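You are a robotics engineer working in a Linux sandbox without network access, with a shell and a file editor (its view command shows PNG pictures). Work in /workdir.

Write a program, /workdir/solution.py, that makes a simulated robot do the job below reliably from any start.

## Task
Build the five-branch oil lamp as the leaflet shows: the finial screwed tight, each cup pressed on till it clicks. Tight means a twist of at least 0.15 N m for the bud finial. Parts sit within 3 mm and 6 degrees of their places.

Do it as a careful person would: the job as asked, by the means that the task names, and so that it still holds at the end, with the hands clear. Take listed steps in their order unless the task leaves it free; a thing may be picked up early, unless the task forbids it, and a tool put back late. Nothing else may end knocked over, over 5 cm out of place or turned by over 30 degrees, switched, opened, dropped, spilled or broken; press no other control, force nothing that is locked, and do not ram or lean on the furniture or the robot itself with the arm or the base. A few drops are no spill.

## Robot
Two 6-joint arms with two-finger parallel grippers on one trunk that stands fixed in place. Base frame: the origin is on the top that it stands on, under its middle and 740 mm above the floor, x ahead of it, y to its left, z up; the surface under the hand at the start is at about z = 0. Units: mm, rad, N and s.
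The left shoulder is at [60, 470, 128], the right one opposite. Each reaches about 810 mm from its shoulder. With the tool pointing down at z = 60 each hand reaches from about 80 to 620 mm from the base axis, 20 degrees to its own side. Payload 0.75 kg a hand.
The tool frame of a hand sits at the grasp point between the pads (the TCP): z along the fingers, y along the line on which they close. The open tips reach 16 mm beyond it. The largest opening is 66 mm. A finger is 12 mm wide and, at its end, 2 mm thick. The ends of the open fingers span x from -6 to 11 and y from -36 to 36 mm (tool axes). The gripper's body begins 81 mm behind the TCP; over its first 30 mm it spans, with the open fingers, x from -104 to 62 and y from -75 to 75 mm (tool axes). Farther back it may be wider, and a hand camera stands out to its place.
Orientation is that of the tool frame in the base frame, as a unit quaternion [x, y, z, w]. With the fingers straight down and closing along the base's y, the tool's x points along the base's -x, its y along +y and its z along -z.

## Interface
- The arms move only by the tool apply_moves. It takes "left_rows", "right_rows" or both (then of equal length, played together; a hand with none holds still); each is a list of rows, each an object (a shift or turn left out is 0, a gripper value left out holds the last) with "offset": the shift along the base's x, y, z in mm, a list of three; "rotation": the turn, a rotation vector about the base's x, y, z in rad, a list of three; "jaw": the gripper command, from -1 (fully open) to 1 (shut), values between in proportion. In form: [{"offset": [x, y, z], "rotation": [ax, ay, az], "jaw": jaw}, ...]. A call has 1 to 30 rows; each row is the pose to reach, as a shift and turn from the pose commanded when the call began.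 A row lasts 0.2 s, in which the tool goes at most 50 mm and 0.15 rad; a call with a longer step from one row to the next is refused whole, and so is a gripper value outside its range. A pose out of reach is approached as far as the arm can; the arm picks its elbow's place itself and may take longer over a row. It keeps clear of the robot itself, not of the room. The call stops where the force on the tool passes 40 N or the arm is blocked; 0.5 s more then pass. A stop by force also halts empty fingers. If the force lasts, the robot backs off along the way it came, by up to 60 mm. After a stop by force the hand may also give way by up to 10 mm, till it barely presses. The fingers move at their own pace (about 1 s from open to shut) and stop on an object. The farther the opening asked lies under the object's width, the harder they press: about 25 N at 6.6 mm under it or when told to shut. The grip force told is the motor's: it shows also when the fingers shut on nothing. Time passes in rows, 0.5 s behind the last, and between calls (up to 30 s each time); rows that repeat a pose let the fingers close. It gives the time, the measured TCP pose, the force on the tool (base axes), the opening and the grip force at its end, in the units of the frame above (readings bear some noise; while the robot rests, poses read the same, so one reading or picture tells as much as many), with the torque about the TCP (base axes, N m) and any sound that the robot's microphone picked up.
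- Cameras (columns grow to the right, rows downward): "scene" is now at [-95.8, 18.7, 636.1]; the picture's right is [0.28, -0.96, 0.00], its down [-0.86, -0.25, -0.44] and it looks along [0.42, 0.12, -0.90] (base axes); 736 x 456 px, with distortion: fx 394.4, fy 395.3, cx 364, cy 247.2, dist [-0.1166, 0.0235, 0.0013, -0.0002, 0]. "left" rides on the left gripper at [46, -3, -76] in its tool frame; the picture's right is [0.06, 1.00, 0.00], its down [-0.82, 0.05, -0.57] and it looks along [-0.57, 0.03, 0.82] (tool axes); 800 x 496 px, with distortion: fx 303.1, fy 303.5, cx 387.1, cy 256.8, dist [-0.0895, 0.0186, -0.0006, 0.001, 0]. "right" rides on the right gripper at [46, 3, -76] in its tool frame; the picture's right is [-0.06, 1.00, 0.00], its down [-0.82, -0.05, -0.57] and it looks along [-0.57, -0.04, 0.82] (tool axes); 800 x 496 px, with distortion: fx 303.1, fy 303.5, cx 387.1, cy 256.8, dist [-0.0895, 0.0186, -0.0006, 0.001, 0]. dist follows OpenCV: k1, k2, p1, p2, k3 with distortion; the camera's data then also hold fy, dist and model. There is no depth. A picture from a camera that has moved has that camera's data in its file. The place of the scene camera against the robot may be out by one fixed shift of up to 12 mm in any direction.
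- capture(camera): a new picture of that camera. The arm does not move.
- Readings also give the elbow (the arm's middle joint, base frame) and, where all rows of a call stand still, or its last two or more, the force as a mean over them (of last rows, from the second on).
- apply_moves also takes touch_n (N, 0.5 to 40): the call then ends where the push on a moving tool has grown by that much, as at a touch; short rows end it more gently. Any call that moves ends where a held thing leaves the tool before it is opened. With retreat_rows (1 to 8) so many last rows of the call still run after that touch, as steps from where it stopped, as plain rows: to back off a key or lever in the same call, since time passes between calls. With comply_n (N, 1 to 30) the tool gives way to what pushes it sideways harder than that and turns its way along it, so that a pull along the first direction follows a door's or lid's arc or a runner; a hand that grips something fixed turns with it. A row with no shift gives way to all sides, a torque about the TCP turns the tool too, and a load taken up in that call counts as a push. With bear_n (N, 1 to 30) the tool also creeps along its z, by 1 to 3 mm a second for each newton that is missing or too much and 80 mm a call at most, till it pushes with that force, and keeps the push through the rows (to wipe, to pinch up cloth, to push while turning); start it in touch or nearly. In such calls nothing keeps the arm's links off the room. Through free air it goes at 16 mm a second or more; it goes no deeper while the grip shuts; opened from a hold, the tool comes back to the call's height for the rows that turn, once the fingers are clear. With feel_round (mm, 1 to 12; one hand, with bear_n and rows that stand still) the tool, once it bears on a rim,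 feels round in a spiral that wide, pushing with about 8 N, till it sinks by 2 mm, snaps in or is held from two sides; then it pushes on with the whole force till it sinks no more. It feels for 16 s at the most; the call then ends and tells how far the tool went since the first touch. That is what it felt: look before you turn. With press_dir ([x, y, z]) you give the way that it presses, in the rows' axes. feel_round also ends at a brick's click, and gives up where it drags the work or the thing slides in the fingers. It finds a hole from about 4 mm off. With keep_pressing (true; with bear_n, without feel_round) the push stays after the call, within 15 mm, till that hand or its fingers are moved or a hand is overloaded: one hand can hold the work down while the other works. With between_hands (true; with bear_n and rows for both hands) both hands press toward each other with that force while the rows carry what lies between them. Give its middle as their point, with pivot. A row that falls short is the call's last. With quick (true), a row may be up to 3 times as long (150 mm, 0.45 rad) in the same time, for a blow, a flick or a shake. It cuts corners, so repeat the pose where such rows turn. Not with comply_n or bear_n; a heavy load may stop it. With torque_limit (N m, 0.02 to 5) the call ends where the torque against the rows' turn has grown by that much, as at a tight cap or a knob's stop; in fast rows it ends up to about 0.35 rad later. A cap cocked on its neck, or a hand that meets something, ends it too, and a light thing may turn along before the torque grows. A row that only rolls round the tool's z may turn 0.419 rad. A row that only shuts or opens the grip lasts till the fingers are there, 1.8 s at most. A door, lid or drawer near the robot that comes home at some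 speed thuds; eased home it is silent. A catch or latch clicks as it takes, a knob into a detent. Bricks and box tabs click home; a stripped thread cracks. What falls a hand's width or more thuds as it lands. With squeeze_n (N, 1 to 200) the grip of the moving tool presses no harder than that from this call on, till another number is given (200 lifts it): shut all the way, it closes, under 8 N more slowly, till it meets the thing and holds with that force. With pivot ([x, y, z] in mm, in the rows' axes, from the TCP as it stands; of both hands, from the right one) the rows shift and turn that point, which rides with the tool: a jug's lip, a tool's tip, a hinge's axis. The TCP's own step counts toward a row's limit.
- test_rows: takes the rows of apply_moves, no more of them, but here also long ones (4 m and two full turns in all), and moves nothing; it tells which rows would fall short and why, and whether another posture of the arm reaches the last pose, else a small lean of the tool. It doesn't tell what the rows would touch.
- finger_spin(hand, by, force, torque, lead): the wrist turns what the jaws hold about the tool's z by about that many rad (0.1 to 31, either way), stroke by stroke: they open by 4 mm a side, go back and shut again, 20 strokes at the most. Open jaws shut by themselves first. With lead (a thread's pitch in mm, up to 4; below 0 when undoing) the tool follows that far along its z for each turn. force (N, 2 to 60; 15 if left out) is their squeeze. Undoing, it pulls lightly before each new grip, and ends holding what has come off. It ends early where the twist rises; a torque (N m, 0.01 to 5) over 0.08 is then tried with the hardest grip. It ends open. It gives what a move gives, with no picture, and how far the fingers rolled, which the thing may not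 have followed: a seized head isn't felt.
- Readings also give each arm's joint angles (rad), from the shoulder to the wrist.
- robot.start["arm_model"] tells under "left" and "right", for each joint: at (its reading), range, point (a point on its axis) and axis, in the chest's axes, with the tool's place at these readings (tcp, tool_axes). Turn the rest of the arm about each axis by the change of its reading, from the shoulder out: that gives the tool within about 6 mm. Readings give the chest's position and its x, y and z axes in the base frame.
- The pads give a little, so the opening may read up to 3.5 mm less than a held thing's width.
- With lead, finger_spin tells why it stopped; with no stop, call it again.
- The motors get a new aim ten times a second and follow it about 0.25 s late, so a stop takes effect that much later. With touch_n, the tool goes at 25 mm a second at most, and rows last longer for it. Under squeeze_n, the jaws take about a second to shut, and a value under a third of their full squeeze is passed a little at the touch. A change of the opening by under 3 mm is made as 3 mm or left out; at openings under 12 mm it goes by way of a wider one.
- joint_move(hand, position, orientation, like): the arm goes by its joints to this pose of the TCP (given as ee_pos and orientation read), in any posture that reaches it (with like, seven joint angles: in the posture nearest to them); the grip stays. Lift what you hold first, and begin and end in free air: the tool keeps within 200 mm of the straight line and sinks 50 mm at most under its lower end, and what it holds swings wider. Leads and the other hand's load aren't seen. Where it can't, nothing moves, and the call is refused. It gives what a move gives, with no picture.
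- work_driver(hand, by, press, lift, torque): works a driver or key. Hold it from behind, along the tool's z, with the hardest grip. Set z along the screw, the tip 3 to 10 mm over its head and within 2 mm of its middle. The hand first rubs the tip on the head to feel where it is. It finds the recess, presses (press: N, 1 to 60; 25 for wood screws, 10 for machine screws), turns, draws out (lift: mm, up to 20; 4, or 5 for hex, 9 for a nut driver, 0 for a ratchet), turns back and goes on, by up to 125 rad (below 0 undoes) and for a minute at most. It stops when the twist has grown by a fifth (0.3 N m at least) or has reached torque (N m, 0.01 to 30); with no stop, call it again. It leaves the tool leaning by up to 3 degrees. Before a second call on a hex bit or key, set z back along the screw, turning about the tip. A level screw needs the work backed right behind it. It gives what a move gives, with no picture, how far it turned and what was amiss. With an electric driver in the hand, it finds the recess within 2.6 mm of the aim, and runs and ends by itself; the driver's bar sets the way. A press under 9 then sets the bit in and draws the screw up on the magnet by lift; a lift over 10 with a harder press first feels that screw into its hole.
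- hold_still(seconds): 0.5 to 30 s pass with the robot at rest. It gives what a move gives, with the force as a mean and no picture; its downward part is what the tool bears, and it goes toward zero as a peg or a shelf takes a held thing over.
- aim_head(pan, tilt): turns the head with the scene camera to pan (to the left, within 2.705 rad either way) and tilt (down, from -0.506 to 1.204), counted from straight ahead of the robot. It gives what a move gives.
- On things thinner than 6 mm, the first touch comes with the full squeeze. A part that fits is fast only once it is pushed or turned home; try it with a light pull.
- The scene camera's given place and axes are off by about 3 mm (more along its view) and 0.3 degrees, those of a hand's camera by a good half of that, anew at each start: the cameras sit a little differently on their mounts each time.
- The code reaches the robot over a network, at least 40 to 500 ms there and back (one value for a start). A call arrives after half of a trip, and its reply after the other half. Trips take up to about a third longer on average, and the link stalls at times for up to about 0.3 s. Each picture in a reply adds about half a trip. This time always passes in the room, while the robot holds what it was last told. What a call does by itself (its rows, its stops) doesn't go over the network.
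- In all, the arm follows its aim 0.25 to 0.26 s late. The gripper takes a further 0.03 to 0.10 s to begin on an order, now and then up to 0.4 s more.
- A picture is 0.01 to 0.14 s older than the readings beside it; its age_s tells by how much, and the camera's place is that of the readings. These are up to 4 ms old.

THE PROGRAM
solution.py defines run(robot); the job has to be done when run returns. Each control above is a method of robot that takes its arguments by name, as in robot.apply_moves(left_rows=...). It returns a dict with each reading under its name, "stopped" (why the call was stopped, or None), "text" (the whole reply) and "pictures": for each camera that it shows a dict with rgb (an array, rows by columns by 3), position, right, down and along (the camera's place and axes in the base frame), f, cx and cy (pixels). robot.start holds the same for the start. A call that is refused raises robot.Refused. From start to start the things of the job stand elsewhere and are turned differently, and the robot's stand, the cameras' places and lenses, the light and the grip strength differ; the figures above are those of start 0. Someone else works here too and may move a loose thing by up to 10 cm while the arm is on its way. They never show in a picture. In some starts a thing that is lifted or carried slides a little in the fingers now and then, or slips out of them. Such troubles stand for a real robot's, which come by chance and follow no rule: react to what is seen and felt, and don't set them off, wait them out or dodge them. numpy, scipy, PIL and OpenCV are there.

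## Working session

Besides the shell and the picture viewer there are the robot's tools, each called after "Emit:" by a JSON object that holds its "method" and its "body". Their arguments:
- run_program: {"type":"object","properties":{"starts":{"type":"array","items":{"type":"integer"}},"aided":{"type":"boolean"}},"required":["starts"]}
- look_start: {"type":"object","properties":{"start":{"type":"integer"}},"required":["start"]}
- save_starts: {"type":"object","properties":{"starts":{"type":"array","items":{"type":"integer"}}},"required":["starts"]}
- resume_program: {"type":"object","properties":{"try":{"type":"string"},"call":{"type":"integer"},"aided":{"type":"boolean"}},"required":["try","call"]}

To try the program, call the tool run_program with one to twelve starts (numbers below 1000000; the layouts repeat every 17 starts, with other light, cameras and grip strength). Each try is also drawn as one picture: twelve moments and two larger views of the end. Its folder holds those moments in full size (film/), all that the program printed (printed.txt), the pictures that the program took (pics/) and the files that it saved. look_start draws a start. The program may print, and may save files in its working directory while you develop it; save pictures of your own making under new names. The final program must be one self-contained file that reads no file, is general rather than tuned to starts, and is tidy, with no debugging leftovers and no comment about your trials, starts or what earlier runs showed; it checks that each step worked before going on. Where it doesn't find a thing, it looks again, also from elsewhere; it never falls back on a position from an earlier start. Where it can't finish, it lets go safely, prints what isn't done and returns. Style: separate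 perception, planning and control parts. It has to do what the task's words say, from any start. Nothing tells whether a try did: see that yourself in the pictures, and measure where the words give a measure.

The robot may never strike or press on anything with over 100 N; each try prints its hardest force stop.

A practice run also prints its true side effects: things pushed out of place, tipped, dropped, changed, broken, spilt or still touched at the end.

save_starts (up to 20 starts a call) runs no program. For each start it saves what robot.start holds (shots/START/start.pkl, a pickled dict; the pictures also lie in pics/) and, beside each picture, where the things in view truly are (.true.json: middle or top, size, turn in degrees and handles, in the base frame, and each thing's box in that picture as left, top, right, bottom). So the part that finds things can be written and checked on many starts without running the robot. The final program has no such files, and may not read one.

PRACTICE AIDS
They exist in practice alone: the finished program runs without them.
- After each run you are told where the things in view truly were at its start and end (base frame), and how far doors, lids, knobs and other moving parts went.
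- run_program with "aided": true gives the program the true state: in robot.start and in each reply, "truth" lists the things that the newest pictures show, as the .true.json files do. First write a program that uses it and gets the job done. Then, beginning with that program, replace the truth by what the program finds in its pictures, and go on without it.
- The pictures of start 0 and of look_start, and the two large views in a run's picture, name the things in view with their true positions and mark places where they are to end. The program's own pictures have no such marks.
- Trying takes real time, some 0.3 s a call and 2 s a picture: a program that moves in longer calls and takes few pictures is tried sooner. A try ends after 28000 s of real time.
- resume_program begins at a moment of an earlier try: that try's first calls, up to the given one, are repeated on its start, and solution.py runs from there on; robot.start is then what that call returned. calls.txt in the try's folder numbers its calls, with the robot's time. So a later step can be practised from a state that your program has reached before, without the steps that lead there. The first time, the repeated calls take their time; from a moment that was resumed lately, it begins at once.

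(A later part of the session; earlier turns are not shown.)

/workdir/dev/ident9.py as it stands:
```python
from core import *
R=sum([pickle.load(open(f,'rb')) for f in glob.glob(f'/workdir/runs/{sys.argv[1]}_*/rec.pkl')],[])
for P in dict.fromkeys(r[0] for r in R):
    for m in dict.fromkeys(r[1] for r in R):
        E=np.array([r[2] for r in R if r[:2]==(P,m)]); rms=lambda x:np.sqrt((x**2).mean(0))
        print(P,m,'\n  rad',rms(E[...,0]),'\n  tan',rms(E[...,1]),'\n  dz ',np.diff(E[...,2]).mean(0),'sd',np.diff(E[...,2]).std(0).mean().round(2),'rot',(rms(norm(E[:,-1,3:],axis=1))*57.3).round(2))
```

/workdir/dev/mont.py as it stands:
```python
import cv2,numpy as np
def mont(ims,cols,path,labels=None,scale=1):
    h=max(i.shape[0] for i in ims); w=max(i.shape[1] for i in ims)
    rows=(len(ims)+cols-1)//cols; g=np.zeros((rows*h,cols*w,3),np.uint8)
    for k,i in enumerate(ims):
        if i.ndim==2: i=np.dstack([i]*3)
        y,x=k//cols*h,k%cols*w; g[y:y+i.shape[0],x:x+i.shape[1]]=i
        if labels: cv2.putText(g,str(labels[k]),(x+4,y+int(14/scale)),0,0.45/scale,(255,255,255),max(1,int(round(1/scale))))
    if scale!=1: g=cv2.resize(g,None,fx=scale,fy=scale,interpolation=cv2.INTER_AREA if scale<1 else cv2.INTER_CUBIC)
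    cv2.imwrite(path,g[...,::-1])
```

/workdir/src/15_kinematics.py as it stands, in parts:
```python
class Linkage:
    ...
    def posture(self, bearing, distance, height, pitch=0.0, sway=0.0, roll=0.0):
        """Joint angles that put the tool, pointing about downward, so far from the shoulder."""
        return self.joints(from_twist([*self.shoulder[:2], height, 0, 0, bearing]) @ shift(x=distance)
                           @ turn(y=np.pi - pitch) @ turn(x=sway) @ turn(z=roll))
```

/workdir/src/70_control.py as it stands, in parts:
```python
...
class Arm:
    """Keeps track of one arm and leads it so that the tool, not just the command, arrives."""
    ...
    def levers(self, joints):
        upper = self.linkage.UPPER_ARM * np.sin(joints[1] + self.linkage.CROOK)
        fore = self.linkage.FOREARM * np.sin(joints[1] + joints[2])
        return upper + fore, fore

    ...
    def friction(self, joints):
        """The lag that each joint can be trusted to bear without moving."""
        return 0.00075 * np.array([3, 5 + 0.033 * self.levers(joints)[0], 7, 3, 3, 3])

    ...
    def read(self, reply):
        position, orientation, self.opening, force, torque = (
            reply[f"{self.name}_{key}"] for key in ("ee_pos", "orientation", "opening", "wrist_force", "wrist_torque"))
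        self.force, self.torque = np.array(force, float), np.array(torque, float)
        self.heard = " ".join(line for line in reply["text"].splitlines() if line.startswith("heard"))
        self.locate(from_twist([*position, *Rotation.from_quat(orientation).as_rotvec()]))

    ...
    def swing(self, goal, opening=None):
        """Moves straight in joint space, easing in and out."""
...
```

Emit:
{"method": "run_program", "body": {"starts": [0,1,6,7], "aided": true}}

```text
start 0: the program ran to its end; ended at 294 s after 259 calls; force stops 0; side effects: none; picture: runs/024_start0/film.png
truly, at the start (base frame, mm): lamp foot middle [287.0, -30.0, 100.0], turned -93.0 degrees; bulb stem middle [203.0, 330.0, 22.0], turned -90.0 degrees; five-hole hub middle [394.0, 115.0, 16.0], turned -73.0 degrees; banded stem middle [106.0, -297.0, 26.0], turned -85.0 degrees; top bowl middle [342.0, -176.0, 11.0], turned -34.0 degrees; scroll branch middle [257.0, 140.0, 14.0], turned -173.0 degrees; scroll branch middle [404.0, 241.0, 14.0], turned -80.0 degrees; scroll branch middle [162.0, -110.0, 14.0], turned -97.0 degrees; scroll branch middle [249.0, 521.0, 14.0], turned -104.0 degrees; scroll branch middle [158.0, 133.0, 14.0], turned 159.0 degrees; bud finial middle [307.0, 70.0, 26.0], turned -68.0 degrees; wick cup middle [410.0, -33.0, 13.0], turned 110.0 degrees; wick cup middle [477.0, -286.0, 13.0], turned 50.0 degrees; wick cup middle [483.0, -374.0, 13.0], turned -47.0 degrees; wick cup middle [259.0, -301.0, 13.0], turned 100.0 degrees; wick cup middle [222.0, -173.0, 13.0], turned 32.0 degrees
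truly, at the end (base frame, mm): lamp foot middle [287.0, -30.0, 100.0], turned -93.0 degrees; bulb stem middle [203.0, 330.0, 22.0], turned -90.0 degrees; five-hole hub middle [394.0, 115.0, 16.0], turned -73.0 degrees; banded stem middle [106.0, -297.0, 26.0], turned -85.0 degrees; top bowl middle [342.0, -176.0, 11.0], turned -34.0 degrees; scroll branch middle [257.0, 140.0, 14.0], turned -173.0 degrees; scroll branch middle [404.0, 241.0, 14.0], turned -80.0 degrees; scroll branch middle [162.0, -110.0, 14.0], turned -97.0 degrees; scroll branch middle [249.0, 521.0, 14.0], turned -104.0 degrees; scroll branch middle [158.0, 133.0, 14.0], turned 159.0 degrees; bud finial middle [307.0, 70.0, 26.0], turned -68.0 degrees; wick cup middle [410.0, -33.0, 13.0], turned 110.0 degrees; wick cup middle [477.0, -286.0, 13.0], turned 50.0 degrees; wick cup middle [483.0, -374.0, 13.0], turned -47.0 degrees; wick cup middle [259.0, -301.0, 13.0], turned 100.0 degrees; wick cup middle [222.0, -173.0, 13.0], turned 32.0 degrees

start 1: the program ran to its end; ended at 392 s after 259 calls; force stops 0; side effects: none; picture: runs/024_start1/film.png
truly, at the start (base frame, mm): lamp foot middle [381.0, 67.0, 100.0], turned 107.0 degrees; bulb stem middle [238.0, 132.0, 22.0], turned 162.0 degrees; five-hole hub middle [467.0, 222.0, 16.0], turned -94.0 degrees; banded stem middle [536.0, 2.0, 26.0], turned -10.0 degrees; top bowl middle [97.0, 13.0, 11.0], turned 170.0 degrees; scroll branch middle [501.0, 561.0, 14.0], turned 21.0 degrees; scroll branch middle [199.0, 348.0, 14.0], turned -1.0 degrees; scroll branch middle [340.0, 640.0, 14.0], turned 27.0 degrees; scroll branch middle [364.0, 282.0, 14.0], turned -169.0 degrees; scroll branch middle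 [134.0, 145.0, 14.0], turned -88.0 degrees; bud finial middle [416.0, -149.0, 26.0], turned 75.0 degrees; wick cup middle [190.0, -231.0, 13.0], turned 37.0 degrees; wick cup middle [307.0, -280.0, 13.0], turned 29.0 degrees; wick cup middle [532.0, -200.0, 13.0], turned 89.0 degrees; wick cup middle [213.0, -58.0, 13.0], turned -29.0 degrees; wick cup middle [201.0, 47.0, 13.0], turned 86.0 degrees
truly, at the end (base frame, mm): lamp foot middle [381.0, 67.0, 100.0], turned 107.0 degrees; bulb stem middle [238.0, 132.0, 22.0], turned 162.0 degrees; five-hole hub middle [467.0, 222.0, 16.0], turned -94.0 degrees; banded stem middle [536.0, 2.0, 26.0], turned -10.0 degrees; top bowl middle [97.0, 13.0, 11.0], turned 170.0 degrees; scroll branch middle [501.0, 561.0, 14.0], turned 21.0 degrees; scroll branch middle [199.0, 348.0, 14.0], turned -1.0 degrees; scroll branch middle [340.0, 640.0, 14.0], turned 27.0 degrees; scroll branch middle [364.0, 282.0, 14.0], turned -169.0 degrees; scroll branch middle [134.0, 145.0, 14.0], turned -88.0 degrees; bud finial middle [416.0, -149.0, 26.0], turned 75.0 degrees; wick cup middle [190.0, -231.0, 13.0], turned 37.0 degrees; wick cup middle [307.0, -280.0, 13.0], turned 29.0 degrees; wick cup middle [532.0, -200.0, 13.0], turned 89.0 degrees; wick cup middle [213.0, -58.0, 13.0], turned -29.0 degrees; wick cup middle [201.0, 47.0, 13.0], turned 86.0 degrees

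start 6: the program ran to its end; ended at 351 s after 259 calls; force stops 0; side effects: none; picture: runs/024_start6/film.png
truly, at the start (base frame, mm): lamp foot middle [200.0, -12.0, 100.0], turned 55.0 degrees; bulb stem middle [503.0, 254.0, 22.0], turned 129.0 degrees; five-hole hub middle [491.0, 103.0, 16.0], turned -92.0 degrees; banded stem middle [317.0, -132.0, 26.0], turned -136.0 degrees; top bowl middle [353.0, -202.0, 11.0], turned 13.0 degrees; scroll branch middle [374.0, 145.0, 14.0], turned -28.0 degrees; scroll branch middle [164.0, 133.0, 14.0], turned 141.0 degrees; scroll branch middle [280.0, 355.0, 8.0], turned -176.0 degrees; scroll branch middle [343.0, 8.0, 14.0], turned -124.0 degrees; scroll branch middle [209.0, 234.0, 14.0], turned -129.0 degrees; bud finial middle [186.0, -161.0, 26.0], turned 12.0 degrees; wick cup middle [395.0, -87.0, 13.0], turned 165.0 degrees; wick cup middle [389.0, -320.0, 13.0], turned -147.0 degrees; wick cup middle [448.0, -14.0, 13.0], turned 81.0 degrees; wick cup middle [229.0, -322.0, 13.0], turned 139.0 degrees; wick cup middle [470.0, -365.0, 13.0], turned -177.0 degrees
truly, at the end (base frame, mm): lamp foot middle [200.0, -12.0, 100.0], turned 55.0 degrees; bulb stem middle [503.0, 254.0, 22.0], turned 129.0 degrees; five-hole hub middle [491.0, 103.0, 16.0], turned -92.0 degrees; banded stem middle [317.0, -132.0, 26.0], turned -136.0 degrees; top bowl middle [353.0, -202.0, 11.0], turned 13.0 degrees; scroll branch middle [374.0, 145.0, 14.0], turned -28.0 degrees; scroll branch middle [164.0, 133.0, 14.0], turned 141.0 degrees; scroll branch middle [280.0, 355.0, 8.0], turned -176.0 degrees; scroll branch middle [343.0, 8.0, 14.0], turned -124.0 degrees; scroll branch middle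 [209.0, 234.0, 14.0], turned -129.0 degrees; bud finial middle [186.0, -161.0, 26.0], turned 12.0 degrees; wick cup middle [395.0, -87.0, 13.0], turned 165.0 degrees; wick cup middle [389.0, -320.0, 13.0], turned -147.0 degrees; wick cup middle [448.0, -14.0, 13.0], turned 81.0 degrees; wick cup middle [229.0, -322.0, 13.0], turned 139.0 degrees; wick cup middle [470.0, -365.0, 13.0], turned -177.0 degrees

start 7: the program ran to its end; ended at 313 s after 259 calls; force stops 0; side effects: none; picture: runs/024_start7/film.png
truly, at the start (base frame, mm): lamp foot middle [167.0, -135.0, 100.0], turned -12.0 degrees; bulb stem middle [196.0, 264.0, 22.0], turned -23.0 degrees; five-hole hub middle [390.0, 40.0, 16.0], turned -106.0 degrees; banded stem middle [471.0, -198.0, 26.0], turned -25.0 degrees; top bowl middle [321.0, -246.0, 11.0], turned 30.0 degrees; scroll branch middle [323.0, 525.0, 14.0], turned -111.0 degrees; scroll branch middle [303.0, 221.0, 27.0], turned 7.0 degrees; scroll branch middle [525.0, 318.0, 14.0], turned -165.0 degrees; scroll branch middle [479.0, 178.0, 14.0], turned 102.0 degrees; scroll branch middle [467.0, -48.0, 14.0], turned -172.0 degrees; bud finial middle [293.0, -316.0, 26.0], turned -178.0 degrees; wick cup middle [243.0, 30.0, 13.0], turned -131.0 degrees; wick cup middle [366.0, -380.0, 13.0], turned 3.0 degrees; wick cup middle [298.0, -139.0, 13.0], turned 83.0 degrees; wick cup middle [194.0, -387.0, 13.0], turned 58.0 degrees; wick cup middle [191.0, -264.0, 13.0], turned -91.0 degrees
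truly, at the end (base frame, mm): lamp foot middle [167.0, -135.0, 100.0], turned -12.0 degrees; bulb stem middle [196.0, 264.0, 22.0], turned -23.0 degrees; five-hole hub middle [390.0, 40.0, 16.0], turned -106.0 degrees; banded stem middle [471.0, -198.0, 26.0], turned -25.0 degrees; top bowl middle [321.0, -246.0, 11.0], turned 30.0 degrees; scroll branch middle [323.0, 525.0, 14.0], turned -111.0 degrees; scroll branch middle [303.0, 221.0, 27.0], turned 7.0 degrees; scroll branch middle [525.0, 318.0, 14.0], turned -165.0 degrees; scroll branch middle [479.0, 178.0, 14.0], turned 102.0 degrees; scroll branch middle [467.0, -48.0, 14.0], turned -172.0 degrees; bud finial middle [293.0, -316.0, 26.0], turned -178.0 degrees; wick cup middle [243.0, 30.0, 13.0], turned -131.0 degrees; wick cup middle [366.0, -380.0, 13.0], turned 3.0 degrees; wick cup middle [298.0, -139.0, 13.0], turned 83.0 degrees; wick cup middle [194.0, -387.0, 13.0], turned 58.0 degrees; wick cup middle [191.0, -264.0, 13.0], turned -91.0 degrees
```

```bash
cd /workdir/dev && python ident9.py 024
```

```text
(500, 228, 0, 0) A 
  rad [1.73 1.49 1.05 0.78 1.05 1.4  0.91 0.87 0.72 0.35 0.44 0.39] 
  tan [2.51 1.13 0.63 0.32 0.44 0.52 0.46 0.52 0.43 0.4  0.34 0.22] 
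  dz  [1.2  2.   1.87 5.35 5.29 5.49 4.06 2.34 2.89 1.96 2.36] sd 2.32 rot 1.85
(500, 228, 0, 0) B 
  rad [1.44 1.11 0.7  0.83 1.   0.63 0.56 0.64 0.5  0.56 0.41 0.36] 
  tan [2.63 0.8  0.49 0.67 0.7  0.74 0.64 0.31 0.29 0.39 0.29 0.38] 
  dz  [0.72 0.26 2.39 4.69 3.68 3.85 3.26 4.92 2.61 2.58 2.54] sd 1.91 rot 3.16
(500, 228, 0, 0) C 
  rad [1.88 0.9  0.53 0.92 0.69 0.47 0.44 0.4  0.53 0.44 0.4  0.51] 
  tan [2.71 1.09 0.67 0.31 0.51 0.58 0.59 0.71 0.79 0.72 0.57 0.38] 
  dz  [0.47 0.26 2.37 3.29 2.25 1.58 2.02 2.34 0.6  2.39 3.18] sd 1.59 rot 2.33
(540, 235, 0.5, 0) A 
  rad [1.46 0.56 0.65 0.95 1.24 1.16 0.56 0.5  0.47 0.4  0.3  0.29] 
  tan [2.04 0.57 0.37 0.5  0.54 0.5  0.56 0.48 0.51 0.44 0.37 0.41] 
  dz  [-0.33 -0.17  0.36  2.2   2.99  4.65  2.65  2.66  2.5   2.9   1.81] sd 1.18 rot 0.36
(540, 235, 0.5, 0) B 
  rad [0.76 0.73 0.51 0.52 0.94 0.73 0.49 0.38 0.27 0.2  0.25 0.3 ] 
  tan [2.02 0.86 0.45 0.24 0.29 0.29 0.37 0.59 0.48 0.32 0.77 0.64] 
  dz  [-0.45  0.01  0.1   0.96  2.56  2.9   2.2   2.77  1.86  3.48  1.5 ] sd 0.92 rot 0.49
(540, 235, 0.5, 0) C 
  rad [1.18 0.46 0.45 0.87 1.19 0.58 0.3  0.33 0.33 0.32 0.47 0.41] 
  tan [1.9  0.64 0.42 0.48 0.4  0.45 0.38 0.46 0.41 0.24 0.21 0.35] 
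  dz  [-0.21  0.03  0.02  1.21  2.85  2.03  1.46  1.49  2.62  1.57  2.89] sd 0.97 rot 0.48
(480, 125, 0.2, 0.45) A 
  rad [1.11 1.02 0.92 0.35 0.41 0.67 0.46 0.31 0.46 0.29 0.47 0.48] 
  tan [1.76 0.86 0.33 0.32 0.44 0.5  0.52 0.43 0.46 0.45 0.51 0.43] 
  dz  [ 0.04 -0.01 -0.11  0.82  0.75  1.34  0.89  1.21  1.11  0.69  0.91] sd 0.63 rot 1.13
(480, 125, 0.2, 0.45) B 
  rad [1.65 0.71 0.68 0.72 1.15 0.62 0.58 0.44 0.43 0.5  0.55 0.48] 
  tan [2.73 0.77 0.24 0.26 0.27 0.28 0.36 0.53 0.63 0.54 0.56 0.5 ] 
  dz  [-0.1  -0.15  0.41  0.79  1.64  1.16  0.97  1.28  0.93  1.06  1.74] sd 0.84 rot 1.22
(480, 125, 0.2, 0.45) C 
  rad [1.41 0.97 0.51 0.47 0.53 0.43 0.57 0.55 0.47 0.44 0.49 0.47] 
  tan [2.23 0.54 0.45 0.42 0.34 0.42 0.53 0.66 0.65 0.53 0.33 0.37] 
  dz  [-0.24 -0.01  0.5   1.21  2.2   1.4   2.45  1.56  1.61  1.14  2.78] sd 0.85 rot 1.9
```

```bash
cd /workdir && cut -c1-230 runs/014_start6/printed.txt | tail -32; echo ------; cut -c1-230 runs/015_start6/printed.txt | head -40; sed -n 1,40p runs/015_start6/solution.py | cut -c1-260
```

```text
pick branch (np.float64(0.9669420035700308), np.float64(265.2817189919466)) [ 2.27 -2.46  1.73 -0.16 -0.18  0.27]
   trim [ 1.03 -2.91 -3.  ]   trim [ 0.56 -2.31  1.32]   trim [ 0.53 -0.14  0.66]
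opening 9.5 32.7
held (np.float64(0.9343887620785556), np.float64(192.60305043414058)) [-0.93  1.8   0.48 -0.15  0.63 -0.12]
(np.float64(0.8757993411405693), np.float64(632.1933906484363)) [[ -1.    -0.09  -0.   240.78]
 [  0.09  -1.     0.   -44.9 ]
 [ -0.     0.     1.     0.71]
 [  0.     0.     0.     1.  ]]
first rel [-1.66  4.62 18.36] axis [ 0.5  -1.58] base [241.02 -44.99   0.56] [-0.02  0.04] sup [np.float64(0.83), np.float64(0.82), np.float64(0.93), np.float64(0.91)] F [-2.5 10.7 -3. ]
second rel [-0.68  2.36 16.45] axis [ 0.35 -1.28] base [241.08 -44.94   0.97] [-0.02  0.05] sup [np.float64(0.81), np.float64(0.83), np.float64(0.89), np.float64(0.91)] F [0.6 0.5 3.7]
   sink [-0.76  2.65  3.45] [ 0.07 -1.38 -0.34] [0.6 0.5 3.7]
   sink [-0.68  3.27  1.11] [-0.02 -1.64 -0.23] [-2.   4.7 -0.4]
   sink [-0.45  1.69 -0.41] [-0.04 -1.8  -0.23] [-3.1  8.7 -1.4]
   sink [-0.31  0.33 -1.31] [ 0.05 -1.73 -0.24] [-3.3  9.7 -1.8]
touch rel [-0.3  -0.37 11.79] axis [ 0.55 -1.78] base [241.11 -44.85   0.94] [-0.01  0.05] sup [np.float64(0.86), np.float64(0.81), np.float64(0.95), np.float64(0.92)] F [-3.   8.4 -1.2]
   sink [-0.43  0.03 -1.21] [ 0.14 -1.91 -0.21] [-3.   8.4 -1.2]
   sink [ 0.2  -1.07 -1.39] [ 0.14 -1.9  -0.22] [-4.1 11.7 -1.7]
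   sink [ 0.1  -1.16 -1.32] [ 0.21 -1.99 -0.25] [-2.5  7.4 -1.9]
touch rel [ 0.11 -1.64 11.88] axis [ 0.57 -1.8 ] base [241.   -45.01   0.79] [0.   0.06] sup [np.float64(0.86), np.float64(0.81), np.float64(0.92), np.float64(0.92)] F [-0.8  3.3 -0.3]
   sink [-0.03 -1.23 -1.11] [ 0.14 -1.94 -0.21] [-0.8  3.3 -0.3]
   sink [-0.03 -1.23 -1.11] [ 0.14 -1.94 -0.21] [-0.2  2.7  0.7]
   sink [-0.02 -1.23 -1.21] [ 0.14 -1.94 -0.21] [ 1.4 -1.6  2.4]
touch rel [-0.06 -0.68 10.44] axis [ 0.62 -1.89] base [241.01 -44.93   0.77] [-0.01  0.05] sup [np.float64(0.86), np.float64(0.83), np.float64(0.87), np.float64(0.92)] F [ 1.5 -9.3  1.7]
   sink [-0.2  -0.25 -2.55] [ 0.17 -2.04 -0.18] [ 1.5 -9.3  1.7]
   sink [-0.19 -0.14 -2.75] [ 0.17 -2.04 -0.18] [-0.2 -2.9  0.5]
   sink [-0.1   0.07 -2.92] [ 0.18 -1.88 -0.16] [ 2.  -4.6  2.2]
touch rel [ 0.1 -0.5  8.4] axis [ 0.52 -1.64] base [240.93 -44.82   1.03] [-0.01  0.02] sup [np.float64(0.86), np.float64(0.81), np.float64(0.93), np.float64(0.92)] F [ 2.5 -7.1  2.9]
   sink [-0.02 -0.12 -4.59] [ 0.14 -1.74 -0.08] [ 2.5 -7.1  2.9]
in rel [ 0.07 -0.54  8.24] axis [ 0.49 -1.62] base [240.81 -44.74   1.06] [-0.01  0.01] sup [np.float64(0.85), np.float64(0.78), np.float64(0.9), np.float64(0.92)] F [ 2.5 -7.1  2.9]
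------
start rel [ 0.06 -0.25  7.73] axis [ 0.4  -1.56] base [240.96 -44.81   0.82] [-0.02  0.03] sup [np.float64(0.8), np.float64(0.83)] F [ 2.6 -6.7  1.9]
0 [-0.15  0.26  7.12  0.13 -1.57  0.  ] [ 2.  -6.8  2.7] -1.3000000000000114
1 [-0.15  0.14  6.09 -0.02 -1.41  0.07] [ 2.8 -5.8  2.6] -2.200000000000017
2 [-0.15  0.04  5.29 -0.01 -1.4   0.17] [ 1.3 -5.6  3.1] -3.4000000000000057
3 [-0.16  0.13  4.61  0.   -1.24  0.19] [ 0.2 -5.1  3.7] -4.6000000000000085
4 [-0.04  0.2   2.83 -0.05 -1.24  0.06] [ 0.1 -1.2  3.9] -4.800000000000011
5 [-0.09  0.33  1.23 -0.05 -1.24  0.09] [ 1.1 -2.   4.6] -5.200000000000017
6 [-0.05  0.13 -0.74 -0.05 -1.09  0.13] [-0.4 -3.   4.4] -5.1000000000000085
7 [ 0.11 -0.18 -1.4  -0.11 -0.99  0.25] [ 0.1 -1.8  8.6] -6.400000000000006
8 [ 0.21 -0.22 -1.6  -0.11 -0.99  0.26] [-0.5  1.2  7.4] -8.200000000000017
9 [ 0.12  0.   -2.08 -0.1  -0.84  0.28] [-0.3  0.4 13.6] -9.600000000000009
10 [ 0.08 -0.12 -2.08 -0.26 -0.65  0.26] [-1.8  2.7 16.9] -11.500000000000014
11 [ 0.06 -0.22 -2.08 -0.26 -0.65  0.26] [-3.   5.7 18.2] -13.500000000000014
12 [-0.05 -0.13 -2.   -0.12 -0.51  0.15] [-2.6  6.8 19.6] -15.400000000000006
13 [-0.08 -0.32 -2.   -0.26 -0.31  0.21] [-2.6  9.6 21.1] -17.30000000000001
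14 [-0.36 -0.47 -2.46 -0.25 -0.15  0.23] [-5.1  9.5 23.6] -18.700000000000017
home rel [ 0.21  0.15 -2.26] axis [0.02 0.84] base [241.04 -45.3    1.25] [-0.04  0.18] sup [np.float64(0.87), np.float64(0.83)] F [-5.1  9.5 23.6]
TRUE [([227.0, 14.0, 107.0], 102.0, 1, [83.0, 131.0])]
free rel [-0.23  1.51 -5.09] axis [ 0.15 -0.31] base [241.25 -45.14   0.89] [-0.04  0.13] sup [np.float64(0.91), np.float64(0.83)] F [ 1.9 -5.  -4.2]
TRUE [([227.0, 14.0, 107.0], 103.0, 2, [82.0, 131.0])]
[ 1.53 -0.11 -5.09  0.08 -0.48  0.17]
pick cup (np.float64(0.9066608050700702), np.float64(381.33041021285055)) [ 1.55 -0.17  1.17  0.27  0.15  0.  ]
   trim [ 2.24  0.15 -1.28]   trim [ 1.05 -0.97  0.93]   trim [ 1.04 -0.98  1.13]   trim [-0.37 -0.6   1.65]   trim [-0.54 -0.64  0.39]   trim [-0.64 -0.54  0.39]   trim [-0.34 -0.24  0.4 ]
opening 40.3 32.9
held (np.float64(0.9225557498608852), np.float64(352.7443032922429)) [-0.94 -0.02  1.28  0.01  0.02 -0.  ]
import sys; sys.path.insert(0,'/workdir/dev')
from exp import *
def run(robot):
    d=Exp(robot)
    try: main(d)
    finally: d.save()
def tr(d,n,near):
    print('TRUE',[(t['centre'],t['yaw'],t['tilt'],t['foot_top_z']) for t in d.truth if NAME.get(t['name']) in n and norm(np.array(t['centre'][:2])-near[:2])<70])
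def main(d):
    foot=Body(FOOT,shift(240.8,-44.75,1)@turn(z=np.radians(175))); h='left'
    B=[foot]+[Body(x,shift(z=z),foot) for x,z in((BULB,40),(HUB,84),(BANDED,115),(BOWL,167))]
    place=lambda:B[2].world@SOCKETS[4]
    b=Body(BRANCH,place()@shift(0,0,8.2)); b.attach(d.hand[h])
    d.measure(h,b,foot,place,'start',bodies=B,both=False)
    for i in range(16):
        r=d.by(h,dz=-2,n=1,hold=1); print(i,to_twist(inverse(place())@b.world)*K,d.f(h),d.aim[h][2,3]-d.read(h)[2,3])
        if d.aim[h][2,3]-d.read(h)[2,3]<-18: break
    d.measure(h,b,foot,place,'home',bodies=B,both=False); tr(d,['branch'],b.middle)
    d.by(h,dz=d.read(h)[2,3]-d.aim[h][2,3]-4); d.jaw(h,0); b.attach(foot)
    d.go(h,d.pose(h)@shift(z=-25),step=10,hold=2); d.measure(h,b,foot,place,'free',bodies=B,both=False); tr(d,['branch'],b.middle)
    print(to_twist(inverse(place())@b.world)*K)
    d.go(h,d.pose(h)@shift(z=-60),step=20); d.park('right'); d.park(h)
    B.append(b); br=b
    c=d.pick(h,'cup',[448,-14,0],lambda b:tool(b.world[:3,3]+[0,0,18],azim(h,b.middle),.5)@shift(-2.5,0,-10),pre=50)
```

```bash
cd /workdir && python - <<'E'
s=open('/workdir/src/70_control.py').read()
s=s.replace("0.00075 * np.array([3, 5 + 0.033 * self.levers(joints)[0], 7, 3, 3, 3])","0.00085 * np.array([1, 5 + 0.033 * self.levers(joints)[0], 6, 1, 1, 1])")
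open('/workdir/src/70_control.py','w').write(s)
E
cat > solution.py <<'E'
import sys; sys.path.insert(0,'/workdir/dev')
from core import *
def run(robot):
    rec=[]
    A={h:Arm(robot,h) for h in SHOULDERS}
    def cap(c,tag):
        r=robot.capture(camera=c); rec.append(dict(tag=tag,cam=c,pic=r['pictures'][c],truth=r.get('truth'),q={h:a.measured for h,a in A.items()},mount={h:a.given_mount for h,a in A.items()}))
    try:
        for a in A.values():
            a.swing(a.joints-[0,.13,0,0,0,0]); a.swing(a.linkage.posture(0,250,290))
        robot.aim_head(pan=0,tilt=1.0); cap('scene','scene')
        robot.aim_head(pan=.45,tilt=.95); cap('scene','scene2'); robot.aim_head(pan=0,tilt=1.0)
        for h,a in A.items():
            s=1 if h=='right' else -1
            for tag,(b,r,z,p,w,o) in zip('abcdefgh',((.15,250,290,-.25,0,0),(.95,250,290,-.2,0,0),(.95,400,260,0,0,1.5),(.6,400,260,0,0,-1.3),(.5,430,260,.35,0,-2.4),(.7,240,140,.2,.45,0),(.7,240,140,.2,-.45,0),(.15,380,130,.1,0,-1.4))):
                a.swing(a.linkage.posture(s*b,r,z,p,s*w,s*o)); cap(h,tag)
                if tag=='e': a.swing(a.linkage.posture(s*.6,240,270))
            a.swing(a.linkage.posture(0,250,290))
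    finally: pickle.dump(rec,open('rec.pkl','wb'))
E
df -h /workdir | tail -1; du -sh runs
```

```text
/dev/vda        252G  2.1G   80G   3% /
647M	runs
```

Emit:
{"method": "run_program", "body": {"starts": [17,18,19,20,21,22,23,24,25], "aided": true}}

```text
start 17: the program ran to its end; ended at 89 s after 45 calls; force stops 0; side effects: none; picture: runs/025_start17/film.png
truly, at the start (base frame, mm): lamp foot middle [287.0, -30.0, 100.0], turned -93.0 degrees; bulb stem middle [203.0, 330.0, 22.0], turned -90.0 degrees; five-hole hub middle [394.0, 115.0, 16.0], turned -73.0 degrees; banded stem middle [106.0, -297.0, 26.0], turned -85.0 degrees; top bowl middle [342.0, -176.0, 11.0], turned -34.0 degrees; scroll branch middle [257.0, 140.0, 14.0], turned -173.0 degrees; scroll branch middle [404.0, 241.0, 14.0], turned -80.0 degrees; scroll branch middle [162.0, -110.0, 14.0], turned -97.0 degrees; scroll branch middle [249.0, 521.0, 14.0], turned -104.0 degrees; scroll branch middle [158.0, 133.0, 14.0], turned 159.0 degrees; bud finial middle [307.0, 70.0, 26.0], turned -68.0 degrees; wick cup middle [410.0, -33.0, 13.0], turned 110.0 degrees; wick cup middle [477.0, -286.0, 13.0], turned 50.0 degrees; wick cup middle [483.0, -374.0, 13.0], turned -47.0 degrees; wick cup middle [259.0, -301.0, 13.0], turned 100.0 degrees; wick cup middle [222.0, -173.0, 13.0], turned 32.0 degrees
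truly, at the end (base frame, mm): lamp foot middle [287.0, -30.0, 100.0], turned -93.0 degrees; bulb stem middle [203.0, 330.0, 22.0], turned -90.0 degrees; five-hole hub middle [394.0, 115.0, 16.0], turned -73.0 degrees; banded stem middle [106.0, -297.0, 26.0], turned -85.0 degrees; top bowl middle [342.0, -176.0, 11.0], turned -34.0 degrees; scroll branch middle [257.0, 140.0, 14.0], turned -173.0 degrees; scroll branch middle [404.0, 241.0, 14.0], turned -80.0 degrees; scroll branch middle [162.0, -110.0, 14.0], turned -97.0 degrees; scroll branch middle [249.0, 521.0, 14.0], turned -104.0 degrees; scroll branch middle [158.0, 133.0, 14.0], turned 159.0 degrees; bud finial middle [307.0, 70.0, 26.0], turned -68.0 degrees; wick cup middle [410.0, -33.0, 13.0], turned 110.0 degrees; wick cup middle [477.0, -286.0, 13.0], turned 50.0 degrees; wick cup middle [483.0, -374.0, 13.0], turned -47.0 degrees; wick cup middle [259.0, -301.0, 13.0], turned 100.0 degrees; wick cup middle [222.0, -173.0, 13.0], turned 32.0 degrees

start 18: the program ran to its end; ended at 78 s after 45 calls; force stops 0; side effects: none; picture: runs/025_start18/film.png
truly, at the start (base frame, mm): lamp foot middle [381.0, 67.0, 100.0], turned 107.0 degrees; bulb stem middle [238.0, 132.0, 22.0], turned 162.0 degrees; five-hole hub middle [467.0, 223.0, 16.0], turned -94.0 degrees; banded stem middle [536.0, 2.0, 26.0], turned -10.0 degrees; top bowl middle [97.0, 13.0, 11.0], turned 170.0 degrees; scroll branch middle [501.0, 561.0, 14.0], turned 21.0 degrees; scroll branch middle [198.0, 348.0, 14.0], turned -1.0 degrees; scroll branch middle [339.0, 640.0, 14.0], turned 27.0 degrees; scroll branch middle [364.0, 282.0, 14.0], turned -169.0 degrees; scroll branch middle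 [134.0, 145.0, 14.0], turned -88.0 degrees; bud finial middle [416.0, -149.0, 26.0], turned 75.0 degrees; wick cup middle [190.0, -231.0, 13.0], turned 37.0 degrees; wick cup middle [307.0, -280.0, 13.0], turned 29.0 degrees; wick cup middle [533.0, -200.0, 13.0], turned 89.0 degrees; wick cup middle [213.0, -58.0, 13.0], turned -29.0 degrees; wick cup middle [201.0, 47.0, 13.0], turned 86.0 degrees
truly, at the end (base frame, mm): lamp foot middle [381.0, 67.0, 100.0], turned 107.0 degrees; bulb stem middle [238.0, 132.0, 22.0], turned 162.0 degrees; five-hole hub middle [467.0, 223.0, 16.0], turned -94.0 degrees; banded stem middle [536.0, 2.0, 26.0], turned -10.0 degrees; top bowl middle [97.0, 13.0, 11.0], turned 170.0 degrees; scroll branch middle [501.0, 561.0, 14.0], turned 21.0 degrees; scroll branch middle [198.0, 348.0, 14.0], turned -1.0 degrees; scroll branch middle [339.0, 640.0, 14.0], turned 27.0 degrees; scroll branch middle [364.0, 282.0, 14.0], turned -169.0 degrees; scroll branch middle [134.0, 145.0, 14.0], turned -88.0 degrees; bud finial middle [416.0, -149.0, 26.0], turned 75.0 degrees; wick cup middle [190.0, -231.0, 13.0], turned 37.0 degrees; wick cup middle [307.0, -280.0, 13.0], turned 29.0 degrees; wick cup middle [533.0, -200.0, 13.0], turned 89.0 degrees; wick cup middle [213.0, -58.0, 13.0], turned -29.0 degrees; wick cup middle [201.0, 47.0, 13.0], turned 86.0 degrees

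start 19: the program ran to its end; ended at 78 s after 45 calls; force stops 0; side effects: none; picture: runs/025_start19/film.png
truly, at the start (base frame, mm): lamp foot middle [370.0, -168.0, 100.0], turned 97.0 degrees; bulb stem middle [138.0, 8.0, 22.0], turned -50.0 degrees; five-hole hub middle [421.0, -17.0, 16.0], turned -85.0 degrees; banded stem middle [211.0, -273.0, 26.0], turned -158.0 degrees; top bowl middle [431.0, -329.0, 11.0], turned -152.0 degrees; scroll branch middle [111.0, 115.0, 14.0], turned -129.0 degrees; scroll branch middle [152.0, 360.0, 14.0], turned -146.0 degrees; scroll branch middle [373.0, 119.0, 14.0], turned 51.0 degrees; scroll branch middle [329.0, -7.0, 14.0], turned -92.0 degrees; scroll branch middle [271.0, 427.0, 27.0], turned -25.0 degrees; bud finial middle [247.0, -14.0, 26.0], turned 106.0 degrees; wick cup middle [271.0, 68.0, 13.0], turned -104.0 degrees; wick cup middle [109.0, -152.0, 13.0], turned -131.0 degrees; wick cup middle [264.0, -387.0, 13.0], turned -127.0 degrees; wick cup middle [229.0, -151.0, 13.0], turned 22.0 degrees; wick cup middle [283.0, -303.0, 13.0], turned 73.0 degrees
truly, at the end (base frame, mm): lamp foot middle [370.0, -168.0, 100.0], turned 97.0 degrees; bulb stem middle [138.0, 8.0, 22.0], turned -50.0 degrees; five-hole hub middle [421.0, -17.0, 16.0], turned -85.0 degrees; banded stem middle [211.0, -273.0, 26.0], turned -158.0 degrees; top bowl middle [431.0, -329.0, 11.0], turned -152.0 degrees; scroll branch middle [111.0, 115.0, 14.0], turned -129.0 degrees; scroll branch middle [152.0, 360.0, 14.0], turned -146.0 degrees; scroll branch middle [373.0, 119.0, 14.0], turned 51.0 degrees; scroll branch middle [329.0, -7.0, 14.0], turned -92.0 degrees; scroll branch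 middle [271.0, 427.0, 27.0], turned -25.0 degrees; bud finial middle [247.0, -14.0, 26.0], turned 106.0 degrees; wick cup middle [271.0, 68.0, 13.0], turned -104.0 degrees; wick cup middle [109.0, -152.0, 13.0], turned -131.0 degrees; wick cup middle [264.0, -387.0, 13.0], turned -127.0 degrees; wick cup middle [229.0, -151.0, 13.0], turned 22.0 degrees; wick cup middle [283.0, -303.0, 13.0], turned 73.0 degrees

start 20: the program ran to its end; ended at 96 s after 45 calls; force stops 0; side effects: none; picture: runs/025_start20/film.png
truly, at the start (base frame, mm): lamp foot middle [140.0, 153.0, 100.0], turned 51.0 degrees; bulb stem middle [323.0, -250.0, 22.0], turned -78.0 degrees; five-hole hub middle [460.0, -39.0, 16.0], turned -71.0 degrees; banded stem middle [468.0, -331.0, 26.0], turned -176.0 degrees; top bowl middle [460.0, -178.0, 11.0], turned 164.0 degrees; scroll branch middle [579.0, 185.0, 14.0], turned -24.0 degrees; scroll branch middle [476.0, 152.0, 14.0], turned 80.0 degrees; scroll branch middle [244.0, -9.0, 14.0], turned -52.0 degrees; scroll branch middle [359.0, 78.0, 14.0], turned 157.0 degrees; scroll branch middle [516.0, 378.0, 14.0], turned -21.0 degrees; bud finial middle [386.0, -184.0, 26.0], turned -125.0 degrees; wick cup middle [338.0, -49.0, 13.0], turned 134.0 degrees; wick cup middle [127.0, -1.0, 13.0], turned -153.0 degrees; wick cup middle [401.0, -256.0, 13.0], turned 6.0 degrees; wick cup middle [333.0, -126.0, 13.0], turned -80.0 degrees; wick cup middle [340.0, -395.0, 13.0], turned -68.0 degrees
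truly, at the end (base frame, mm): lamp foot middle [140.0, 153.0, 100.0], turned 51.0 degrees; bulb stem middle [323.0, -250.0, 22.0], turned -78.0 degrees; five-hole hub middle [460.0, -39.0, 16.0], turned -71.0 degrees; banded stem middle [468.0, -331.0, 26.0], turned -176.0 degrees; top bowl middle [460.0, -178.0, 11.0], turned 164.0 degrees; scroll branch middle [579.0, 185.0, 14.0], turned -24.0 degrees; scroll branch middle [476.0, 152.0, 14.0], turned 80.0 degrees; scroll branch middle [244.0, -9.0, 14.0], turned -52.0 degrees; scroll branch middle [359.0, 78.0, 14.0], turned 157.0 degrees; scroll branch middle [516.0, 378.0, 14.0], turned -21.0 degrees; bud finial middle [386.0, -184.0, 26.0], turned -125.0 degrees; wick cup middle [338.0, -49.0, 13.0], turned 134.0 degrees; wick cup middle [127.0, -1.0, 13.0], turned -153.0 degrees; wick cup middle [401.0, -256.0, 13.0], turned 6.0 degrees; wick cup middle [333.0, -126.0, 13.0], turned -80.0 degrees; wick cup middle [340.0, -395.0, 13.0], turned -68.0 degrees

start 21: the program ran to its end; ended at 77 s after 45 calls; force stops 0; side effects: none; picture: runs/025_start21/film.png
truly, at the start (base frame, mm): lamp foot middle [361.0, -62.0, 100.0], turned -95.0 degrees; bulb stem middle [112.0, -123.0, 22.0], turned 110.0 degrees; five-hole hub middle [486.0, 103.0, 16.0], turned -79.0 degrees; banded stem middle [310.0, -231.0, 26.0], turned -178.0 degrees; top bowl middle [489.0, -229.0, 11.0], turned 4.0 degrees; scroll branch middle [186.0, 412.0, 14.0], turned -101.0 degrees; scroll branch middle [176.0, 226.0, 14.0], turned 157.0 degrees; scroll branch middle [402.0, 240.0, 8.0], turned 117.0 degrees; scroll branch middle [465.0, 251.0, 14.0], turned -132.0 degrees; scroll branch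 middle [224.0, 22.0, 14.0], turned -88.0 degrees; bud finial middle [374.0, -212.0, 26.0], turned 43.0 degrees; wick cup middle [386.0, -374.0, 13.0], turned -101.0 degrees; wick cup middle [415.0, -459.0, 13.0], turned 131.0 degrees; wick cup middle [163.0, -261.0, 13.0], turned -41.0 degrees; wick cup middle [504.0, -20.0, 13.0], turned -161.0 degrees; wick cup middle [225.0, -122.0, 13.0], turned 35.0 degrees
truly, at the end (base frame, mm): lamp foot middle [361.0, -62.0, 100.0], turned -95.0 degrees; bulb stem middle [112.0, -123.0, 22.0], turned 110.0 degrees; five-hole hub middle [486.0, 103.0, 16.0], turned -79.0 degrees; banded stem middle [310.0, -231.0, 26.0], turned -178.0 degrees; top bowl middle [489.0, -229.0, 11.0], turned 4.0 degrees; scroll branch middle [186.0, 412.0, 14.0], turned -101.0 degrees; scroll branch middle [176.0, 226.0, 14.0], turned 157.0 degrees; scroll branch middle [402.0, 240.0, 8.0], turned 117.0 degrees; scroll branch middle [465.0, 251.0, 14.0], turned -132.0 degrees; scroll branch middle [224.0, 22.0, 14.0], turned -88.0 degrees; bud finial middle [374.0, -212.0, 26.0], turned 43.0 degrees; wick cup middle [386.0, -374.0, 13.0], turned -101.0 degrees; wick cup middle [415.0, -459.0, 13.0], turned 131.0 degrees; wick cup middle [163.0, -261.0, 13.0], turned -41.0 degrees; wick cup middle [504.0, -20.0, 13.0], turned -161.0 degrees; wick cup middle [225.0, -122.0, 13.0], turned 35.0 degrees

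start 22: the program ran to its end; ended at 76 s after 45 calls; force stops 0; side effects: none; picture: runs/025_start22/film.png
truly, at the start (base frame, mm): lamp foot middle [322.0, -73.0, 100.0], turned -76.0 degrees; bulb stem middle [456.0, -164.0, 22.0], turned 178.0 degrees; five-hole hub middle [472.0, 101.0, 16.0], turned -108.0 degrees; banded stem middle [169.0, -155.0, 26.0], turned 40.0 degrees; top bowl middle [269.0, -218.0, 11.0], turned 158.0 degrees; scroll branch middle [500.0, 235.0, 14.0], turned 23.0 degrees; scroll branch middle [181.0, -6.0, 14.0], turned 148.0 degrees; scroll branch middle [122.0, 206.0, 14.0], turned 176.0 degrees; scroll branch middle [519.0, 324.0, 14.0], turned 108.0 degrees; scroll branch middle [343.0, 70.0, 14.0], turned -49.0 degrees; bud finial middle [364.0, -407.0, 26.0], turned -53.0 degrees; wick cup middle [433.0, -368.0, 13.0], turned -38.0 degrees; wick cup middle [480.0, -446.0, 13.0], turned 115.0 degrees; wick cup middle [465.0, -261.0, 13.0], turned 142.0 degrees; wick cup middle [352.0, -262.0, 13.0], turned 55.0 degrees; wick cup middle [464.0, -50.0, 13.0], turned 68.0 degrees
truly, at the end (base frame, mm): lamp foot middle [322.0, -73.0, 100.0], turned -76.0 degrees; bulb stem middle [456.0, -164.0, 22.0], turned 178.0 degrees; five-hole hub middle [472.0, 101.0, 16.0], turned -108.0 degrees; banded stem middle [169.0, -155.0, 26.0], turned 40.0 degrees; top bowl middle [269.0, -218.0, 11.0], turned 158.0 degrees; scroll branch middle [500.0, 235.0, 14.0], turned 23.0 degrees; scroll branch middle [181.0, -6.0, 14.0], turned 148.0 degrees; scroll branch middle [122.0, 206.0, 14.0], turned 176.0 degrees; scroll branch middle [519.0, 324.0, 14.0], turned 108.0 degrees; scroll branch middle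 [343.0, 70.0, 14.0], turned -49.0 degrees; bud finial middle [364.0, -407.0, 26.0], turned -53.0 degrees; wick cup middle [433.0, -368.0, 13.0], turned -38.0 degrees; wick cup middle [480.0, -446.0, 13.0], turned 115.0 degrees; wick cup middle [465.0, -261.0, 13.0], turned 142.0 degrees; wick cup middle [352.0, -262.0, 13.0], turned 55.0 degrees; wick cup middle [464.0, -50.0, 13.0], turned 68.0 degrees

start 23: the program ran to its end; ended at 77 s after 45 calls; force stops 0; side effects: none; picture: runs/025_start23/film.png
truly, at the start (base frame, mm): lamp foot middle [200.0, -12.0, 100.0], turned 55.0 degrees; bulb stem middle [503.0, 254.0, 22.0], turned 129.0 degrees; five-hole hub middle [491.0, 103.0, 16.0], turned -92.0 degrees; banded stem middle [317.0, -132.0, 26.0], turned -136.0 degrees; top bowl middle [353.0, -202.0, 11.0], turned 13.0 degrees; scroll branch middle [374.0, 145.0, 14.0], turned -28.0 degrees; scroll branch middle [164.0, 133.0, 14.0], turned 141.0 degrees; scroll branch middle [280.0, 355.0, 8.0], turned -176.0 degrees; scroll branch middle [343.0, 8.0, 14.0], turned -124.0 degrees; scroll branch middle [209.0, 234.0, 14.0], turned -129.0 degrees; bud finial middle [186.0, -161.0, 26.0], turned 12.0 degrees; wick cup middle [395.0, -87.0, 13.0], turned 165.0 degrees; wick cup middle [389.0, -320.0, 13.0], turned -147.0 degrees; wick cup middle [448.0, -14.0, 13.0], turned 81.0 degrees; wick cup middle [229.0, -322.0, 13.0], turned 139.0 degrees; wick cup middle [470.0, -365.0, 13.0], turned -177.0 degrees
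truly, at the end (base frame, mm): lamp foot middle [200.0, -12.0, 100.0], turned 55.0 degrees; bulb stem middle [503.0, 254.0, 22.0], turned 129.0 degrees; five-hole hub middle [491.0, 103.0, 16.0], turned -92.0 degrees; banded stem middle [317.0, -132.0, 26.0], turned -136.0 degrees; top bowl middle [353.0, -202.0, 11.0], turned 13.0 degrees; scroll branch middle [374.0, 145.0, 14.0], turned -28.0 degrees; scroll branch middle [164.0, 133.0, 14.0], turned 141.0 degrees; scroll branch middle [280.0, 355.0, 8.0], turned -176.0 degrees; scroll branch middle [343.0, 8.0, 14.0], turned -124.0 degrees; scroll branch middle [209.0, 234.0, 14.0], turned -129.0 degrees; bud finial middle [186.0, -161.0, 26.0], turned 12.0 degrees; wick cup middle [395.0, -87.0, 13.0], turned 165.0 degrees; wick cup middle [389.0, -320.0, 13.0], turned -147.0 degrees; wick cup middle [448.0, -14.0, 13.0], turned 81.0 degrees; wick cup middle [229.0, -322.0, 13.0], turned 139.0 degrees; wick cup middle [470.0, -365.0, 13.0], turned -177.0 degrees

start 24: the program ran to its end; ended at 91 s after 45 calls; force stops 0; side effects: none; picture: runs/025_start24/film.png
truly, at the start (base frame, mm): lamp foot middle [167.0, -135.0, 100.0], turned -12.0 degrees; bulb stem middle [196.0, 264.0, 22.0], turned -23.0 degrees; five-hole hub middle [390.0, 39.0, 16.0], turned -106.0 degrees; banded stem middle [471.0, -198.0, 26.0], turned -25.0 degrees; top bowl middle [321.0, -246.0, 11.0], turned 30.0 degrees; scroll branch middle [324.0, 525.0, 14.0], turned -111.0 degrees; scroll branch middle [303.0, 221.0, 27.0], turned 7.0 degrees; scroll branch middle [525.0, 318.0, 14.0], turned -165.0 degrees; scroll branch middle [479.0, 178.0, 14.0], turned 102.0 degrees; scroll branch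 middle [467.0, -48.0, 14.0], turned -172.0 degrees; bud finial middle [293.0, -316.0, 26.0], turned -178.0 degrees; wick cup middle [243.0, 30.0, 13.0], turned -131.0 degrees; wick cup middle [366.0, -380.0, 13.0], turned 3.0 degrees; wick cup middle [298.0, -139.0, 13.0], turned 83.0 degrees; wick cup middle [194.0, -388.0, 13.0], turned 58.0 degrees; wick cup middle [190.0, -264.0, 13.0], turned -91.0 degrees
truly, at the end (base frame, mm): lamp foot middle [167.0, -135.0, 100.0], turned -12.0 degrees; bulb stem middle [196.0, 264.0, 22.0], turned -23.0 degrees; five-hole hub middle [390.0, 39.0, 16.0], turned -106.0 degrees; banded stem middle [471.0, -198.0, 26.0], turned -25.0 degrees; top bowl middle [321.0, -246.0, 11.0], turned 30.0 degrees; scroll branch middle [324.0, 525.0, 14.0], turned -111.0 degrees; scroll branch middle [303.0, 221.0, 27.0], turned 7.0 degrees; scroll branch middle [525.0, 318.0, 14.0], turned -165.0 degrees; scroll branch middle [479.0, 178.0, 14.0], turned 102.0 degrees; scroll branch middle [467.0, -48.0, 14.0], turned -172.0 degrees; bud finial middle [293.0, -316.0, 26.0], turned -178.0 degrees; wick cup middle [243.0, 30.0, 13.0], turned -131.0 degrees; wick cup middle [366.0, -380.0, 13.0], turned 3.0 degrees; wick cup middle [298.0, -139.0, 13.0], turned 83.0 degrees; wick cup middle [194.0, -388.0, 13.0], turned 58.0 degrees; wick cup middle [190.0, -264.0, 13.0], turned -91.0 degrees

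start 25: the program ran to its end; ended at 83 s after 45 calls; force stops 0; side effects: none; picture: runs/025_start25/film.png
truly, at the start (base frame, mm): lamp foot middle [220.0, 68.0, 100.0], turned -107.0 degrees; bulb stem middle [154.0, 292.0, 22.0], turned -125.0 degrees; five-hole hub middle [489.0, 81.0, 16.0], turned -96.0 degrees; banded stem middle [155.0, -218.0, 26.0], turned 86.0 degrees; top bowl middle [493.0, -345.0, 11.0], turned 160.0 degrees; scroll branch middle [291.0, 491.0, 14.0], turned 50.0 degrees; scroll branch middle [271.0, 274.0, 16.0], turned -5.0 degrees; scroll branch middle [475.0, 194.0, 14.0], turned -94.0 degrees; scroll branch middle [340.0, -10.0, 14.0], turned 76.0 degrees; scroll branch middle [372.0, 159.0, 27.0], turned 106.0 degrees; bud finial middle [270.0, -66.0, 26.0], turned 48.0 degrees; wick cup middle [335.0, -133.0, 13.0], turned 135.0 degrees; wick cup middle [214.0, -145.0, 13.0], turned -100.0 degrees; wick cup middle [279.0, -244.0, 13.0], turned -13.0 degrees; wick cup middle [255.0, -327.0, 13.0], turned -35.0 degrees; wick cup middle [383.0, -260.0, 13.0], turned 113.0 degrees
truly, at the end (base frame, mm): lamp foot middle [220.0, 68.0, 100.0], turned -107.0 degrees; bulb stem middle [154.0, 292.0, 22.0], turned -125.0 degrees; five-hole hub middle [489.0, 81.0, 16.0], turned -96.0 degrees; banded stem middle [155.0, -218.0, 26.0], turned 86.0 degrees; top bowl middle [493.0, -345.0, 11.0], turned 160.0 degrees; scroll branch middle [291.0, 491.0, 14.0], turned 50.0 degrees; scroll branch middle [271.0, 274.0, 16.0], turned -5.0 degrees; scroll branch middle [475.0, 194.0, 14.0], turned -94.0 degrees; scroll branch middle [340.0, -10.0, 14.0], turned 76.0 degrees; scroll branch middle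 [372.0, 159.0, 27.0], turned 106.0 degrees; bud finial middle [270.0, -66.0, 26.0], turned 48.0 degrees; wick cup middle [335.0, -133.0, 13.0], turned 135.0 degrees; wick cup middle [214.0, -145.0, 13.0], turned -100.0 degrees; wick cup middle [279.0, -244.0, 13.0], turned -13.0 degrees; wick cup middle [255.0, -327.0, 13.0], turned -35.0 degrees; wick cup middle [383.0, -260.0, 13.0], turned 113.0 degrees
```

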